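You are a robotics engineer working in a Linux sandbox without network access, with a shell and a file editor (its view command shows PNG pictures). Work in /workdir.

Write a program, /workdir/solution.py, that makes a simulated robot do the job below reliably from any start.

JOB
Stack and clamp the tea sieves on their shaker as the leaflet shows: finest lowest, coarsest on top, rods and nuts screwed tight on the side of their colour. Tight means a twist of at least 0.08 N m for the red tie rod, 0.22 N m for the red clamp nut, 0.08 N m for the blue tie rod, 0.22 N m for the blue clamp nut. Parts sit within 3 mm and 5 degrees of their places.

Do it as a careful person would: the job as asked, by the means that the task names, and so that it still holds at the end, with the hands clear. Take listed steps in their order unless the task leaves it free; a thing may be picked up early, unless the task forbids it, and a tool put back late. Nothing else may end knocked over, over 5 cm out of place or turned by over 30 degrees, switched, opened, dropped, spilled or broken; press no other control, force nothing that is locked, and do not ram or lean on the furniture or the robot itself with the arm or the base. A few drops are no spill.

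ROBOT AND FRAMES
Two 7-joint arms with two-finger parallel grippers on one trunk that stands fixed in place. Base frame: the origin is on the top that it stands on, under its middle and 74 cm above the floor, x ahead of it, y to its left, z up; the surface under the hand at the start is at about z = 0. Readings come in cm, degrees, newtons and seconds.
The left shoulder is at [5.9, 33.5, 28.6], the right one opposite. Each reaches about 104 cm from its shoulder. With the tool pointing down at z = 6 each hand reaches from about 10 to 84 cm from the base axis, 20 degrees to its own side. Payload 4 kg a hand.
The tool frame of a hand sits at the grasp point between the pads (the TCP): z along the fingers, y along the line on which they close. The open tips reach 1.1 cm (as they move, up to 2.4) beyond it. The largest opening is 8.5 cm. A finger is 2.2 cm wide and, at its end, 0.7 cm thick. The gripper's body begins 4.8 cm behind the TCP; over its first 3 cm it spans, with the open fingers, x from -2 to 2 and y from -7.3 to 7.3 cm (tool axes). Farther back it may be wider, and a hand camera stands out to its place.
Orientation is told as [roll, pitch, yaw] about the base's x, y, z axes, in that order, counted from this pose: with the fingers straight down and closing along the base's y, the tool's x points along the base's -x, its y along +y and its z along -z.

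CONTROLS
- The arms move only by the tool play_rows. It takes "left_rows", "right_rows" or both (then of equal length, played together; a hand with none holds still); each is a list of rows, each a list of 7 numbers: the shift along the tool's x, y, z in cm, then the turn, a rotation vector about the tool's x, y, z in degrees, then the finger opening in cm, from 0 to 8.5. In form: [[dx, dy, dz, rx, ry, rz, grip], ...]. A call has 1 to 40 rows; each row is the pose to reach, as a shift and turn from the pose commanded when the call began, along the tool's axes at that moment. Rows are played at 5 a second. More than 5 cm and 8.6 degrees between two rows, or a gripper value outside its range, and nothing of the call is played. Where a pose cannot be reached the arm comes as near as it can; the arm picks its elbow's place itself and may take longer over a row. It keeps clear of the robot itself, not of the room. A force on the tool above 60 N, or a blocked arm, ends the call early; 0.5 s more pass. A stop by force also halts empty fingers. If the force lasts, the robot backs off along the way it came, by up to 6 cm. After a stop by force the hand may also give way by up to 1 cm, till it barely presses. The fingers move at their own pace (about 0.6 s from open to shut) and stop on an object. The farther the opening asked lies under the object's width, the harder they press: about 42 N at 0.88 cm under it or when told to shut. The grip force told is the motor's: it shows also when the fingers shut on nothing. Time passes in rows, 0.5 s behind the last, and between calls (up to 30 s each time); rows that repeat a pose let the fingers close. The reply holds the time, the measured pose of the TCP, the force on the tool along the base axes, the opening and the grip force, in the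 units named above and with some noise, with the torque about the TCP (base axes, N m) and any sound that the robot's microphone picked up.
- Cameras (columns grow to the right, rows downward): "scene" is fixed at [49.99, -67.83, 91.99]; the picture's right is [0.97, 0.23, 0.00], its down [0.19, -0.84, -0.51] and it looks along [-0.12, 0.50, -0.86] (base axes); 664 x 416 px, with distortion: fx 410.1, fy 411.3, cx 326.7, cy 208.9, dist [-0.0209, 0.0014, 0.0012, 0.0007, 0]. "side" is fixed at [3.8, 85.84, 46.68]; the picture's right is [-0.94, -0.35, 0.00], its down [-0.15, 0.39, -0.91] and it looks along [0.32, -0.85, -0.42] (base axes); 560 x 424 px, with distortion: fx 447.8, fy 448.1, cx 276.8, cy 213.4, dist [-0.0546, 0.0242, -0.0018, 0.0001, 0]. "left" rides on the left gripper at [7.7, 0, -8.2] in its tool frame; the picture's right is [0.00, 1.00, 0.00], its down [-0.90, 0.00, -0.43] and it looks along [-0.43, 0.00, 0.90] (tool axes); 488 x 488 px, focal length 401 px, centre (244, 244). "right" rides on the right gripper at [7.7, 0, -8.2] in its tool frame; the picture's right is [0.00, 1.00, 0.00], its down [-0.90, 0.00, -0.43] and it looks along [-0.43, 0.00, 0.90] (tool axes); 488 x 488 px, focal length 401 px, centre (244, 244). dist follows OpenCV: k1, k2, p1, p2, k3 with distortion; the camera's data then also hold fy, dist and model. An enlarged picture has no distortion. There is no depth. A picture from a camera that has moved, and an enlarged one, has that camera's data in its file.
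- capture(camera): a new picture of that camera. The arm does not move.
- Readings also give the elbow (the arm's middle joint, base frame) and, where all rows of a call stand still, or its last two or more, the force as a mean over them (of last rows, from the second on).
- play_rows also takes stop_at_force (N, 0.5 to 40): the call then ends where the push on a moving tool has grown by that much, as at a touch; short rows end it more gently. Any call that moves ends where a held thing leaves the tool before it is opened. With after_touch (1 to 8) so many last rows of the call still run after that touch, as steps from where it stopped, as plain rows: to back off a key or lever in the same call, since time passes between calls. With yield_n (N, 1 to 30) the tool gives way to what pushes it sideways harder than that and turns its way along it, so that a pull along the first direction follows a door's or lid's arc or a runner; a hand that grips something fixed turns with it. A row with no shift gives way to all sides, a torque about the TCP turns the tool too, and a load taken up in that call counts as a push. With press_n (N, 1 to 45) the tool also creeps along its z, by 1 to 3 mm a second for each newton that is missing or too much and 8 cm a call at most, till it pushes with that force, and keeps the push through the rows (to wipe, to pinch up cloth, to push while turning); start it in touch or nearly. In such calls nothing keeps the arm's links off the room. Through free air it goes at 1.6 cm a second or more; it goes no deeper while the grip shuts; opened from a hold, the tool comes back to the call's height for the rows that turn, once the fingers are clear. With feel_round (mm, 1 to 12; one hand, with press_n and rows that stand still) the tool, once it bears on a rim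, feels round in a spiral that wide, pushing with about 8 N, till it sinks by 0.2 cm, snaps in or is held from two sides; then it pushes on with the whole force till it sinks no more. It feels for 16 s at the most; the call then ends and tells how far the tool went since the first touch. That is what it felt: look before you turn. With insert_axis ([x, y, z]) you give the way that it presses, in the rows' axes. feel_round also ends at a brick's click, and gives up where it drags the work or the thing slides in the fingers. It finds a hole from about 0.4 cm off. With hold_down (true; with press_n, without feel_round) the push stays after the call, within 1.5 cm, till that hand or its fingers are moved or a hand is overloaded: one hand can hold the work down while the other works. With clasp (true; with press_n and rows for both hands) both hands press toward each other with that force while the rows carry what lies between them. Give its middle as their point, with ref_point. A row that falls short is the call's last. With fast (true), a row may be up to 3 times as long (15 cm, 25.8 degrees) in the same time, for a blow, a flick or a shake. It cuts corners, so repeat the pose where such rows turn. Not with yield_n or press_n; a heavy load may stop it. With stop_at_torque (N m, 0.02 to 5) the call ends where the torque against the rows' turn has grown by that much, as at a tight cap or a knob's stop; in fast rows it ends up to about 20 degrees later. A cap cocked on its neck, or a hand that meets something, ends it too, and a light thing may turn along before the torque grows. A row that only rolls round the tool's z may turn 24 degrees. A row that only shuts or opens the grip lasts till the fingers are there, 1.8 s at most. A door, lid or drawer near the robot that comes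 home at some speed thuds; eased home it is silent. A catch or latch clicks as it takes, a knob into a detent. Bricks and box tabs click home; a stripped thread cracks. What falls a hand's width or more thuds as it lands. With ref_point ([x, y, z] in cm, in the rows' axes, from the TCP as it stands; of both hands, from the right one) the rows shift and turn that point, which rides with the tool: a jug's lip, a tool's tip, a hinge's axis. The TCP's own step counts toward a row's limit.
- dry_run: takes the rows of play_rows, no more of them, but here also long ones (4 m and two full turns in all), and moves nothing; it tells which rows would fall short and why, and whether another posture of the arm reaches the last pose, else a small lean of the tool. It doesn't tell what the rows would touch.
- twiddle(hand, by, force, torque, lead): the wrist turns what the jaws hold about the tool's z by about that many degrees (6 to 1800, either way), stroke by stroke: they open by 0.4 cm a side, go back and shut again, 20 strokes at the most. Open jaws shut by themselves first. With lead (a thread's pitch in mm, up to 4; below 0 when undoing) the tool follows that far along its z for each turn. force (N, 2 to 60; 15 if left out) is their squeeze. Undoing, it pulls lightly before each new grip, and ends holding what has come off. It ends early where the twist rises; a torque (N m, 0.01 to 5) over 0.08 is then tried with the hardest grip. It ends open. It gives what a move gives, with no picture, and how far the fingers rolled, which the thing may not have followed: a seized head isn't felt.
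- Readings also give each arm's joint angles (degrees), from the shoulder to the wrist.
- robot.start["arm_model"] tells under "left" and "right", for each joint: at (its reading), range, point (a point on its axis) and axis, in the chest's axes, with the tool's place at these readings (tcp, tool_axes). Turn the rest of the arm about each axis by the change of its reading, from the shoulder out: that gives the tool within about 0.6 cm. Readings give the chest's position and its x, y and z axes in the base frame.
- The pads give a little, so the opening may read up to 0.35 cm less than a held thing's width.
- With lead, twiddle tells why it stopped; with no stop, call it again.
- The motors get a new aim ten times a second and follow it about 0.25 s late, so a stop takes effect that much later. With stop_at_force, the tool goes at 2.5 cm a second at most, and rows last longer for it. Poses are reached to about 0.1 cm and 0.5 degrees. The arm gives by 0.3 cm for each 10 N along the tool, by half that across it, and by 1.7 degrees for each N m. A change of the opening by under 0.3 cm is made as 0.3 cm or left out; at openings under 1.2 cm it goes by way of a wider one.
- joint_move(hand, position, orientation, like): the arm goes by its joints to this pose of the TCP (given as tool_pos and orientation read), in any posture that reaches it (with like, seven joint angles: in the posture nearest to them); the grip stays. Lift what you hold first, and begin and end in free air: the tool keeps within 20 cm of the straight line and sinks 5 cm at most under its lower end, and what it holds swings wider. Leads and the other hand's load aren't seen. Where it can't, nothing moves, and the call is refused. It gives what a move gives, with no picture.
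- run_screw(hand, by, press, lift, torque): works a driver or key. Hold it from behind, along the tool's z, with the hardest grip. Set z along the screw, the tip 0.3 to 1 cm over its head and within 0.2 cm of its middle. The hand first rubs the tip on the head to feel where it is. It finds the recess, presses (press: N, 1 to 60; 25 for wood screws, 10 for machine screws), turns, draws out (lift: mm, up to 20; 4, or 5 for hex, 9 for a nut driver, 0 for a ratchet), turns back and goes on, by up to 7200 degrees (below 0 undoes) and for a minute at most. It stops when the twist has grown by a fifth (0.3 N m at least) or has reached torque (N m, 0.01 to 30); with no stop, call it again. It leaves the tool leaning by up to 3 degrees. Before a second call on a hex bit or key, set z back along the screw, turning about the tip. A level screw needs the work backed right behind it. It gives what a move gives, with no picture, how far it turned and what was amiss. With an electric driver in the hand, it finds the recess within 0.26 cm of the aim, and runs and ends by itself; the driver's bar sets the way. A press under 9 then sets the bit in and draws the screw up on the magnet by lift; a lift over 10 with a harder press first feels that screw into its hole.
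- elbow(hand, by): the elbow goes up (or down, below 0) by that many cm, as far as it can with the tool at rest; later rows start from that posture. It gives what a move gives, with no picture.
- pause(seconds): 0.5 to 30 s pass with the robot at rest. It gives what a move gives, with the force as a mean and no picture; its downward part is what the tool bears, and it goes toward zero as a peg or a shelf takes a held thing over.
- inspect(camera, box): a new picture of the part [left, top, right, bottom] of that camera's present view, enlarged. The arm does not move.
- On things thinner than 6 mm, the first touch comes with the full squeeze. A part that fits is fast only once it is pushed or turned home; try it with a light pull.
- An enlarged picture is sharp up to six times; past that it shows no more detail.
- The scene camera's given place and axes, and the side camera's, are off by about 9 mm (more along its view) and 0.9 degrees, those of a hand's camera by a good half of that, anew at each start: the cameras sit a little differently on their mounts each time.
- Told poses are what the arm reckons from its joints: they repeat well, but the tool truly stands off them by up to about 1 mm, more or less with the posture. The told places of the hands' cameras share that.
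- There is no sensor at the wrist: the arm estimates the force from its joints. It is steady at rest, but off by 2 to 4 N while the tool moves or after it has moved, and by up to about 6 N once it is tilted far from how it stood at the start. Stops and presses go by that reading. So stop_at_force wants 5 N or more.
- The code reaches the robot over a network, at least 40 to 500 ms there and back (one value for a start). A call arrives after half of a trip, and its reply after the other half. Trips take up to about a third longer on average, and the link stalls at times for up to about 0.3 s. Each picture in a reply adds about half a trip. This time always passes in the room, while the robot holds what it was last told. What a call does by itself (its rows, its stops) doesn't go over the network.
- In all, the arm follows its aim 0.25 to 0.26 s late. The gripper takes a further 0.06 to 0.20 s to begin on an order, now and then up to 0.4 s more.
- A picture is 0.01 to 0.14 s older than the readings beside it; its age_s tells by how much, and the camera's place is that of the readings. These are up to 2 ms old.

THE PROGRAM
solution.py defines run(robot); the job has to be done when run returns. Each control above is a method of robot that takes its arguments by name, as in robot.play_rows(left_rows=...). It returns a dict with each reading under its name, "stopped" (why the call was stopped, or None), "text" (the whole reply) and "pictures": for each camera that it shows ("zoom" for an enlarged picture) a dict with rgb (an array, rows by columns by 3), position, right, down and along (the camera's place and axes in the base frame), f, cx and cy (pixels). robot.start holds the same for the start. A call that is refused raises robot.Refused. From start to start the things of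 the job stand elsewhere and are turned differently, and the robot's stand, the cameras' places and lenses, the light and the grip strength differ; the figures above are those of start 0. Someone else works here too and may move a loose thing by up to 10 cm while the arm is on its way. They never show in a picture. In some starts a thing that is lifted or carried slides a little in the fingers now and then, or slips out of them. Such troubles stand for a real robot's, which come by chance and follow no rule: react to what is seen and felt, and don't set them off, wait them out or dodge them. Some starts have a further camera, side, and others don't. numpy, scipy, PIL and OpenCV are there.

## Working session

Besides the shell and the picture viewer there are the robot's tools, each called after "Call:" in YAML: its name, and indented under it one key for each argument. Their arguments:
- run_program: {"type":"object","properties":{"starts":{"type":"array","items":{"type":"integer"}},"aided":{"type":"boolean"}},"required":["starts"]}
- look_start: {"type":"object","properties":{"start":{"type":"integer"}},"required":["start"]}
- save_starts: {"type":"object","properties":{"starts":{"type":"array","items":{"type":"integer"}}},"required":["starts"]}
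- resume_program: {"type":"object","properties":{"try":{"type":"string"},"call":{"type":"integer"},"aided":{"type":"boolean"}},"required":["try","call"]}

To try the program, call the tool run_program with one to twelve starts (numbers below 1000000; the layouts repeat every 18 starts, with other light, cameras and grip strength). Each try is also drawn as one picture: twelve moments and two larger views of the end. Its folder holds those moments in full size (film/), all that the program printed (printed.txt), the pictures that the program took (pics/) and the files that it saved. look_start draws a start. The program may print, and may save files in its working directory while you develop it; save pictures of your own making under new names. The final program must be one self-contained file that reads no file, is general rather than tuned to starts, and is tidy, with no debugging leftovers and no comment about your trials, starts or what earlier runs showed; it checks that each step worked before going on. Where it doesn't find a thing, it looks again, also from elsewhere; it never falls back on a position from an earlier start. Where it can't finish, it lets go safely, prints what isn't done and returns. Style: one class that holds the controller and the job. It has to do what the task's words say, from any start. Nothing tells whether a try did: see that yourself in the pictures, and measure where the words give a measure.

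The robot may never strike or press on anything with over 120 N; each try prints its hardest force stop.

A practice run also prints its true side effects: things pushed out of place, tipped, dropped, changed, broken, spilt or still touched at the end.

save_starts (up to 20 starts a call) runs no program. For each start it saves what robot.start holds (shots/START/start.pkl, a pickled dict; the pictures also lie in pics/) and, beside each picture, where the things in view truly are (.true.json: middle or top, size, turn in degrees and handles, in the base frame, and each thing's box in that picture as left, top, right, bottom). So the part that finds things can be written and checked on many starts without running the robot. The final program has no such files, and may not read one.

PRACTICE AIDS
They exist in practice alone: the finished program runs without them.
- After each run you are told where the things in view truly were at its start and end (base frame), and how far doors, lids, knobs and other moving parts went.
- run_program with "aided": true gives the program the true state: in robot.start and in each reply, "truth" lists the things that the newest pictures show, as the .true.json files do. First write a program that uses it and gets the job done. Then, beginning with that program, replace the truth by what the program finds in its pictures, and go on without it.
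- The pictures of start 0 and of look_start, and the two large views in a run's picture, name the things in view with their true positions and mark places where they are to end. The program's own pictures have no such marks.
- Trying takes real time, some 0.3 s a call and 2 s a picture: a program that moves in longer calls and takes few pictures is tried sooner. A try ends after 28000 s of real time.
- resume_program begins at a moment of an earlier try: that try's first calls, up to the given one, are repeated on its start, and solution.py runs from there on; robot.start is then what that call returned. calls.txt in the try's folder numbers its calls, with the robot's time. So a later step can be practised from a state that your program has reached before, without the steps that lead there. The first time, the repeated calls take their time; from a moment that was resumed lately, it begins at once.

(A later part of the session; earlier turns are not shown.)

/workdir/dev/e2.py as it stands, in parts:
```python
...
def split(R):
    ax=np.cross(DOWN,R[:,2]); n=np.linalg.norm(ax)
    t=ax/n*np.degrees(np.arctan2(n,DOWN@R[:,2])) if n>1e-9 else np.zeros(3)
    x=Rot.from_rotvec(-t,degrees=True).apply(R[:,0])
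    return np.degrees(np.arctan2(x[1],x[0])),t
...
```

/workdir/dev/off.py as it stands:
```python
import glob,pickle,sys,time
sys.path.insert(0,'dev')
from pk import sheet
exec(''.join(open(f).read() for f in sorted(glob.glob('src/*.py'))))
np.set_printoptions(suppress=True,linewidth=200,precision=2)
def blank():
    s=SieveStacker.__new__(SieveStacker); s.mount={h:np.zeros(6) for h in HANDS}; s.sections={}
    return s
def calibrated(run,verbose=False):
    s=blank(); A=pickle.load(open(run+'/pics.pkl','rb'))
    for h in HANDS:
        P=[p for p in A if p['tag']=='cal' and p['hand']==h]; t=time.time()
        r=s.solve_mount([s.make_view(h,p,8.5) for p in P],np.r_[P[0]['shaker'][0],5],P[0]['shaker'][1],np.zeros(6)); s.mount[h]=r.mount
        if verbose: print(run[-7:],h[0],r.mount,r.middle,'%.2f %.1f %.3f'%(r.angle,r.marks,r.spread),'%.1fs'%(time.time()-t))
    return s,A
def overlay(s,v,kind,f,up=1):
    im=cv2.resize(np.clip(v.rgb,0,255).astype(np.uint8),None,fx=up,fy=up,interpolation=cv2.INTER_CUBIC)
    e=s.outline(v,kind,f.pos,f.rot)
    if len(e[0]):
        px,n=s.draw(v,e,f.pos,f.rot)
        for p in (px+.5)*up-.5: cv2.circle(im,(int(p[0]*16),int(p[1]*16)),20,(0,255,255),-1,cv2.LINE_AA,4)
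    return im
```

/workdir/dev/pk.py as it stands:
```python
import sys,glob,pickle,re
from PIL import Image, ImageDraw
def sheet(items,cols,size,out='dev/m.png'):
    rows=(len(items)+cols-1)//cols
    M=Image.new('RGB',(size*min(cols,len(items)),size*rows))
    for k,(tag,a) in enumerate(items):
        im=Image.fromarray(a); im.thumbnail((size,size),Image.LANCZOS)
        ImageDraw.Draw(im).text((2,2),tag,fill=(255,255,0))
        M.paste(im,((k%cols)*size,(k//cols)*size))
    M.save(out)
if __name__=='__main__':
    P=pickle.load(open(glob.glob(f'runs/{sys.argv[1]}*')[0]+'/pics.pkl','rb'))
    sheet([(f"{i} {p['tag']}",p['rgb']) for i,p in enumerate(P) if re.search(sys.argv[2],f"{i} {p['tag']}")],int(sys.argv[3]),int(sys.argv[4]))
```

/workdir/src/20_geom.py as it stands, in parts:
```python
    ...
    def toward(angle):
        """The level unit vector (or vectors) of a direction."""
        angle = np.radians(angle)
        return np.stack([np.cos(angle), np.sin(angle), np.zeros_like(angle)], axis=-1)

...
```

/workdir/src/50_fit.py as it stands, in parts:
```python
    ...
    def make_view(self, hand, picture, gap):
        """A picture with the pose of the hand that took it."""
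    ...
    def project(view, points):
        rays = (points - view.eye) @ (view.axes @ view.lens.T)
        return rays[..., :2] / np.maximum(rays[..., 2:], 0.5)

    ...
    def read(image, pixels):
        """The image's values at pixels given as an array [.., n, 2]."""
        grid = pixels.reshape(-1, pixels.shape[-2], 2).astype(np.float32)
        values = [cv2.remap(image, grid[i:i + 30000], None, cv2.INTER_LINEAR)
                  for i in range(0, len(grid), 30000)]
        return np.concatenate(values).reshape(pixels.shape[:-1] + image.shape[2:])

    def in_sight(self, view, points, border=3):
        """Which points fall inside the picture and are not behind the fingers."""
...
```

View /workdir/dev/m.png

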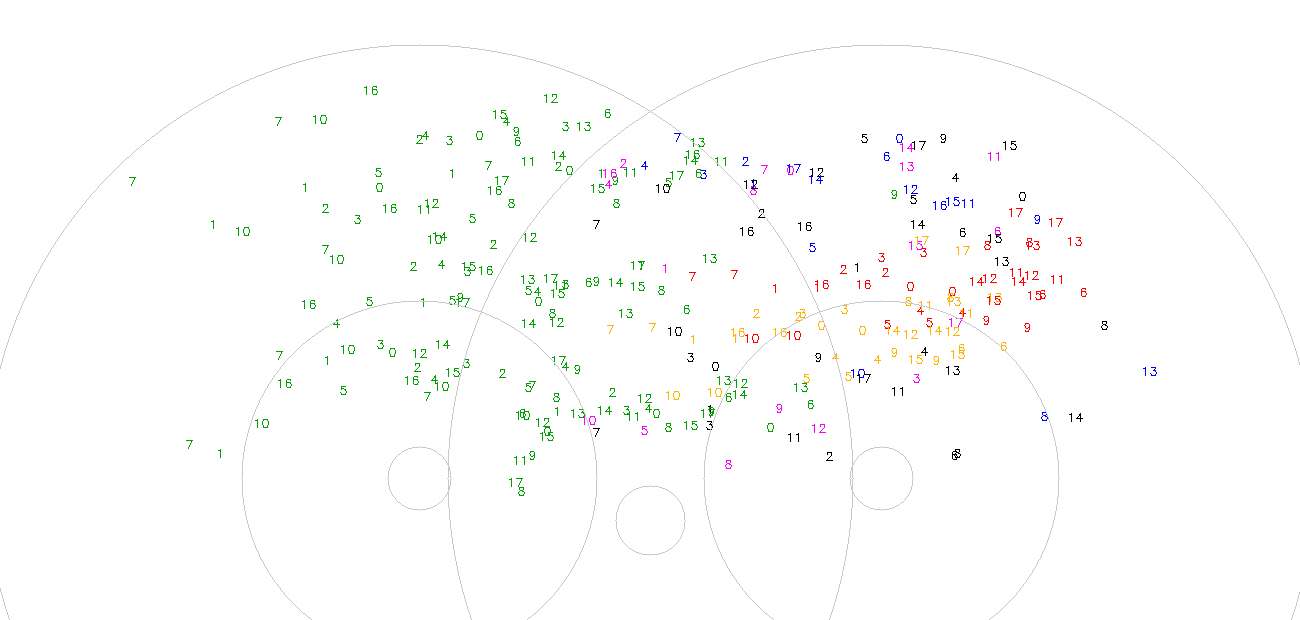

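```bash
cd /workdir; cat > dev/data.py <<'E'
exec(open('dev/off.py').read())
import json,re
LAY={int(k):v for k,v in json.load(open('dev/layouts.json')).items()}
def kind_of(name):
    return 'rod' if 'rod' in name else 'washer' if 'washer' in name else 'buffer' if 'buffer' in name else 'nut' if 'nut' in name else 'bar' if 'bar' in name else 'lid' if 'lid' in name else 'sieve'
def surveys():
    for run in sorted(glob.glob('runs/007_*')):
        s,A=calibrated(run); n=int(run.split('start')[1])
        yield n,s,[s.make_view(p['hand'],p,8.5) for p in A if p['tag']=='survey']
def startviews():
    for d in sorted(glob.glob('shots/*'),key=lambda d:int(d[6:])):
        S=pickle.load(open(d+'/start.pkl','rb')); s=blank()
        yield int(d[6:]),s,[s.make_view(h,S['pictures'][h],8.5) for h in HANDS]
E
cat > dev/t.py <<'E'
exec(open('dev/data.py').read())
import collections
W=np.exp(2j*np.pi*np.arange(3)/3)
def chroma(rgb): return (rgb@W)/(rgb.max(-1)+12)
R=collections.defaultdict(list); crops=collections.defaultdict(list)
for src,gen in (('sv',surveys()),('st',startviews())):
  for n,s,V in gen:
    for v in V:
        for t in LAY[n%18]:
            k=kind_of(t['name']); pos=np.r_[t['centre'][:2],t['foot_top_z'][0]]
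            if k in('bar',) or t['tilt']>5: continue
            u=s.toward(np.arange(0,360,10.))
            if not s.in_sight(v,pos+u*(t['size'][0]/2+.5)+UP).all() or np.hypot(*(pos-v.eye)[:2])>.7*v.eye[2]: continue
            f=s.fit(v,k,[(pos,LEVEL)],1.2,(3,3,.2,.5,.5,.01))
            def ring(r,z): return s.read(v.rgb,s.project(v,f.pos+r*u+z*UP))
            zones=dict(sieve=[(3.69,2.5),(2,1),(.4,2.7)],lid=[(3.3,1),(2.3,1),(.4,2.7)],nut=[(1.15,1.6),(.58,1.6),(.1,1.6)],buffer=[(.82,1.2),(1.7,.6)],washer=[(.9,.4),(1.9,.2)],rod=[(.3,12),(.3,2)])[k]
            row=[f.share]
            for z in zones:
                c=ring(*z); ch=chroma(c); ch=np.median(ch.real)+1j*np.median(ch.imag)
                row+=[(np.degrees(np.angle(ch))+30)%360-30,abs(ch),np.median(c.mean(1))/np.median(v.rgb[:300].mean(2))]
            R[t['name'],src].append(row)
            c=s.project(v,f.pos+UP); w=int(t['size'][0]*.75*401/((f.pos-v.eye)@v.axes[:,2]))+2
            crops[t['name']].append(cv2.resize(cv2.getRectSubPix(v.rgb,(2*w,2*w),tuple(c)),(64,64),interpolation=cv2.INTER_CUBIC))
for k in sorted(R):
    a=np.array(R[k]); print(k,len(a),' '.join(('%.0f/%.0f/%.0f' if j%3==1 else '%.2f/%.2f/%.2f')%tuple(np.percentile(a[:,j],[0,50,100]))+(' |' if j%3==0 else '') for j in range(4 if 'test' in k[0] else a.shape[1])))
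M=np.zeros((64*len(crops),64*28,3),np.uint8)
for i,k in enumerate(sorted(crops)):
    for j,c in enumerate(crops[k][:28]): M[64*i:64*i+64,64*j:64*j+64]=np.clip(c,0,255)
cv2.imwrite('dev/m.png',M[...,::-1])
E
python3 dev/t.py
```

```text
('blue clamp nut', 'st') 1 0.66/0.66/0.66 | 227/227/227 0.50/0.50/0.50 1.24/1.24/1.24 | 33/33/33 0.46/0.46/0.46 1.37/1.37/1.37 | 70/70/70 0.18/0.18/0.18 0.10/0.10/0.10 |
('blue clamp nut', 'sv') 3 0.65/0.71/0.90 | 223/224/225 0.49/0.55/0.57 1.07/1.12/1.22 | 36/36/298 0.07/0.24/0.32 0.95/1.00/1.32 | 36/45/48 0.36/0.53/0.60 0.11/0.15/0.20 |
('blue test sieve', 'st') 2 0.64/0.64/0.64 | 234/234/235 0.34/0.43/0.52 1.20/1.23/1.25 |
('blue test sieve', 'sv') 15 0.49/0.62/0.85 | 232/235/242 0.21/0.28/0.43 1.03/1.42/1.82 |
('blue tie rod', 'st') 6 0.40/0.73/0.88 | 0/224/227 0.00/0.49/0.52 0.00/0.93/1.08 | 22/233/263 0.05/0.21/0.37 1.00/1.24/1.98 |
('blue tie rod', 'sv') 14 0.41/0.74/0.81 | 0/225/230 0.00/0.44/0.58 0.00/0.88/1.13 | 220/228/246 0.13/0.31/0.49 0.76/1.04/1.30 |
('brass washer', 'st') 5 0.36/0.42/0.48 | 38/39/44 0.58/0.63/0.65 0.72/0.88/1.02 | 25/32/40 0.11/0.14/0.22 1.59/1.74/1.80 |
('brass washer', 'sv') 38 0.45/0.71/1.00 | 39/44/82 0.00/0.58/0.65 0.57/1.29/3.48 | 22/32/52 0.06/0.12/0.17 1.33/1.81/2.65 |
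('green test sieve', 'st') 5 0.55/0.58/0.71 | 119/123/125 0.39/0.43/0.45 0.92/1.15/1.31 |
('green test sieve', 'sv') 11 0.49/0.55/0.70 | 91/120/124 0.18/0.31/0.38 0.82/1.08/2.22 |
('orange test sieve', 'st') 7 0.44/0.69/0.76 | 18/22/23 0.48/0.53/0.56 1.09/1.66/1.85 |
('orange test sieve', 'sv') 12 0.50/0.77/0.91 | 18/22/26 0.30/0.44/0.49 0.71/1.57/2.00 |
('purple test sieve', 'st') 3 0.42/0.61/0.67 | 279/290/296 0.25/0.34/0.35 1.21/1.25/1.34 |
('purple test sieve', 'sv') 17 0.43/0.58/0.66 | 288/299/309 0.18/0.25/0.32 0.97/1.42/1.63 |
('red clamp nut', 'st') 8 0.41/0.61/0.70 | 3/3/4 0.67/0.69/0.71 0.89/1.23/1.39 | 27/33/41 0.52/0.56/0.59 0.68/0.98/1.15 | 35/53/66 0.31/0.44/0.56 0.08/0.12/0.26 |
('red clamp nut', 'sv') 8 0.56/0.62/0.81 | 3/3/8 0.47/0.67/0.71 0.87/1.36/1.69 | 27/30/59 0.10/0.56/0.57 0.51/1.30/2.00 | 14/36/44 0.43/0.50/0.68 0.09/0.14/0.45 |
('red test sieve', 'sv') 14 0.40/0.59/0.86 | 2/5/10 0.34/0.41/0.48 0.96/1.41/1.69 |
('red tie rod', 'st') 7 0.63/0.75/0.89 | 2/5/6 0.47/0.64/0.72 0.69/1.07/1.22 | 4/8/12 0.31/0.41/0.62 1.01/1.29/1.44 |
('red tie rod', 'sv') 15 0.71/0.75/0.87 | -6/4/7 0.07/0.61/0.70 0.74/0.93/1.36 | 3/6/10 0.29/0.45/0.58 0.80/1.02/1.35 |
('rubber buffer', 'st') 12 0.65/0.75/0.83 | -29/27/212 0.01/0.07/0.13 0.35/0.61/0.65 | 27/130/146 0.14/0.18/0.21 0.50/0.85/1.83 |
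('rubber buffer', 'sv') 32 0.57/0.78/0.94 | -12/30/314 0.00/0.07/0.13 0.34/0.61/0.87 | 26/120/156 0.08/0.15/0.25 0.54/0.93/2.23 |
('sieve lid', 'st') 20 0.57/0.76/0.81 | 31/209/215 0.09/0.22/0.35 1.00/1.28/1.86 | 32/209/216 0.08/0.22/0.34 0.97/1.26/1.87 | -24/142/283 0.01/0.03/0.11 0.41/0.55/0.70 |
('sieve lid', 'sv') 9 0.83/0.86/0.93 | 2/214/246 0.04/0.09/0.15 1.18/1.40/2.00 | 5/212/259 0.04/0.09/0.14 1.15/1.38/1.98 | -14/17/316 0.02/0.04/0.08 0.48/0.56/0.72 |
('steel receiver pan', 'st') 17 0.45/0.61/0.83 | 24/196/209 0.03/0.10/0.24 0.79/1.22/1.95 | 22/214/238 0.01/0.10/0.27 0.82/1.29/1.95 | 22/217/250 0.02/0.06/0.23 0.91/1.40/1.95 |
('steel receiver pan', 'sv') 12 0.50/0.65/0.75 | -4/147/312 0.01/0.04/0.11 0.98/1.48/1.76 | -8/115/303 0.02/0.05/0.12 0.96/1.43/1.75 | -14/123/322 0.02/0.05/0.10 1.00/1.49/1.79 |
('yellow test sieve', 'sv') 16 0.42/0.81/0.91 | 47/51/60 0.24/0.39/0.43 1.65/1.92/2.39 |
```

View /workdir/dev/m.png

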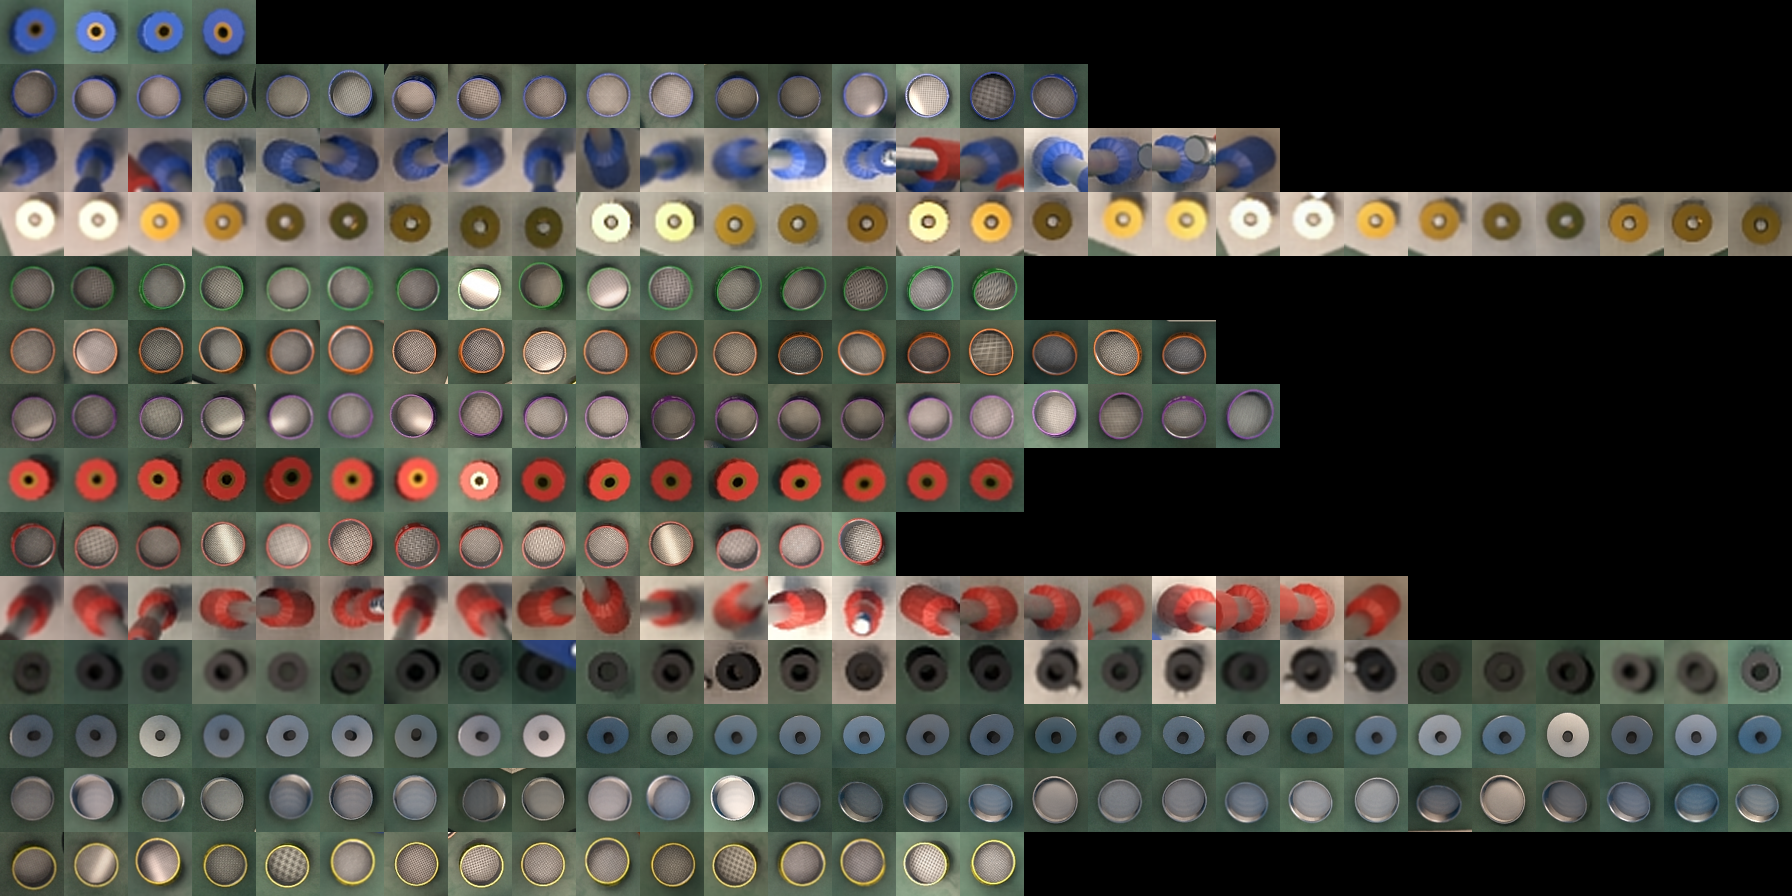

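```bash
cd /workdir; grep -h -E "rolled|truth (red|blue) clamp|truth clamp" runs/008_start0/log.txt runs/010_start0/log.txt | sed -E 's/ F \[[^]]*\]//; s/q \[.*, (-?[0-9]+)\] /q7 \1 /' | cut -c1-250; cat > dev/t.py <<'E'
exec(open('dev/data.py').read())
items=[]
def box(c,a,l,w,z): 
    u=s.toward(a);n=s.toward(a+90); return np.array([np.r_[c[:2],z]+i*l*u+j*w*n for i,j in((1,1),(1,-1),(-1,-1),(-1,1))])
def circ(c,r,z): return np.r_[c[:2],z]+r*s.toward(np.arange(0,360,10.))
for n,s,V in surveys():
    if n not in(4,): continue
    for v in (V[3],V[7],V[6]):
        im=cv2.resize(v.rgb.astype(np.uint8),None,fx=2,fy=2)
        sh=[34.5,-5] if n==0 else None
        A=pickle.load(open(f'runs/007_start{n}/pics.pkl','rb')); sh=[p for p in A if p['tag']=='cal'][0]['shaker'][0]; sh=np.array([34.5,round(sh[1]/5)*5])
        for P,c in((box(sh,90,10.2,7.4,4.4),(255,0,0)),(box(sh,90,10.2,7.4,0),(255,128,0)),(circ([0,0],4.8,0),(255,255,0)),(circ([0,0],4.8,4),(255,128,0)),(box([2,0],0,6,3,10),(0,255,255)),(box([2,0],0,6,3,14),(255,0,255)),(circ([6,33],4.6,0),(255,255,0)),(circ([6,-33],4.6,0),(255,255,0)),(circ([6,33],4.6,15),(255,0,0)),(circ([6,-33],4.6,15),(255,0,0))):
            cv2.polylines(im,[(s.project(v,P)*2+.5).astype(np.int32)],True,c,1)
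        items.append((str(n),im))
sheet(items,3,640)
E
python3 dev/t.py
```

```text
twiddle t 252.6 p [34.5, 2.1, 19.74] o [-0.3, -0.2, 60.3] T [-0.06, 0.06, -0.26] gap 2.48 0.1 q7 -152  {'fingers rolled': 720.0, 'strokes': 5}
['clock: 252.6', 'fingers rolled: 720.0', 'strokes: 5']
twiddle t 312.2 p [34.48, 2.04, 19.52] o [-0.3, 0.3, 59.8] T [0.06, -0.05, -0.1] gap 2.48 0.1 q7 -152  {'fingers rolled': 720.0, 'strokes': 5}
['clock: 312.2', 'fingers rolled: 720.0', 'strokes: 5']
twiddle t 378.2 p [34.49, 2.0, 19.27] o [0.4, 0.9, 123.7] T [-0.37, 0.21, -0.2] gap 2.48 0.0 q7 -93 the twist at the wrist rose to the torque asked for {'fingers rolled': 684.0, 'strokes': 6}
['clock: 378.2', 'fingers rolled: 684.0', 'strokes: 6', 'stopped: the twist at the wrist rose to the torque asked for']
twiddle t 483.8 p [34.51, -11.97, 19.79] o [-0.1, -0.1, 59.6] T [0.06, -0.16, -0.09] gap 2.48 0.1 q7 -127  {'fingers rolled': 720.0, 'strokes': 5}
['clock: 483.8', 'fingers rolled: 720.0', 'strokes: 5']
twiddle t 543.8 p [34.46, -11.99, 19.51] o [0.2, 0.4, 59.9] T [-0.09, -0.13, -0.11] gap 2.48 0.1 q7 -136  {'fingers rolled': 720.0, 'strokes': 5}
['clock: 543.8', 'fingers rolled: 720.0', 'strokes: 5']
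twiddle t 610.5 p [34.53, -12.08, 19.29] o [0.4, -0.5, 123.9] T [-0.09, -0.15, -0.06] gap 2.48 0.1 q7 -68 the twist at the wrist rose to the torque asked for {'fingers rolled': 682.0, 'strokes': 6}
['clock: 610.5', 'fingers rolled: 682.0', 'strokes: 6', 'stopped: the twist at the wrist rose to the torque asked for']
   truth clamp bar [34.5, -5.0, 24.4] 90.0 0 [23.7, 25.0] 
   truth clamp bar [34.6, -4.9, 19.9] 90.0 0 [19.3, 20.5] 
   truth clamp bar [34.5, -4.9, 19.9] 90.0 0 [19.3, 20.5] 
   truth red clamp nut [34.6, 2.1, 24.5] 180.0 1 [23.7, 25.3] 
   truth red clamp nut [34.5, 2.0, 23.6] 180.0 0 [22.8, 24.4] 
twiddle t 1442.6 p [34.48, 1.95, 25.13] o [0.6, 0.0, 21.3] T [-0.28, 0.04, -0.25] gap 5.08 0.2 q7 -175  {'fingers rolled': 930.0, 'strokes': 6}
   truth red clamp nut [34.5, 2.0, 23.3] -29.0 0 [22.5, 24.1] 
twiddle t 1507.1 p [34.46, 1.97, 24.86] o [0.2, -0.3, 21.7] T [-0.28, 0.08, -0.02] gap 5.08 0.1 q7 -175  {'fingers rolled': 720.0, 'strokes': 5}
   truth red clamp nut [34.5, 2.0, 23.0] -28.0 0 [22.2, 23.8] 
twiddle t 1570.3 p [34.5, 2.03, 24.73] o [-0.7, -0.3, 21.8] T [-0.21, 0.1, 0.04] gap 5.08 0.0 q7 -176  {'fingers rolled': 720.0, 'strokes': 5}
   truth red clamp nut [34.5, 2.0, 22.8] -28.0 0 [22.0, 23.6] 
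twiddle t 1612.7 p [34.5, 2.05, 24.63] o [0.5, 0.9, 144.5] T [-0.32, -0.14, -0.13] gap 5.08 0.1 q7 -74 the twist at the wrist rose to the torque asked for {'fingers rolled': 231.0, 'strokes': 4}
   truth red clamp nut [34.5, 2.0, 22.7] 55.0 0 [21.9, 23.5] 
   truth red clamp nut [34.5, 2.0, 22.7] 55.0 0 [21.9, 23.5] 
twiddle t 1764.4 p [34.54, -11.96, 25.12] o [-1.1, -0.1, -13.6] T [-0.14, -0.32, -0.11] gap 5.04 0.0 q7 -176  {'fingers rolled': 950.0, 'strokes': 6}
twiddle t 1835.5 p [34.54, -12.03, 24.86] o [-0.8, 0.0, -13.2] T [-0.26, -0.3, -0.08] gap 5.04 0.1 q7 -175  {'fingers rolled': 720.0, 'strokes': 5}
twiddle t 1875.9 p [34.5, -11.96, 24.76] o [1.3, 0.5, 131.8] T [-0.41, -0.59, -0.16] gap 4.83 0.0 q7 -68 the twist at the wrist rose to the torque asked for {'fingers rolled': 203.0, 'strokes': 4}
```

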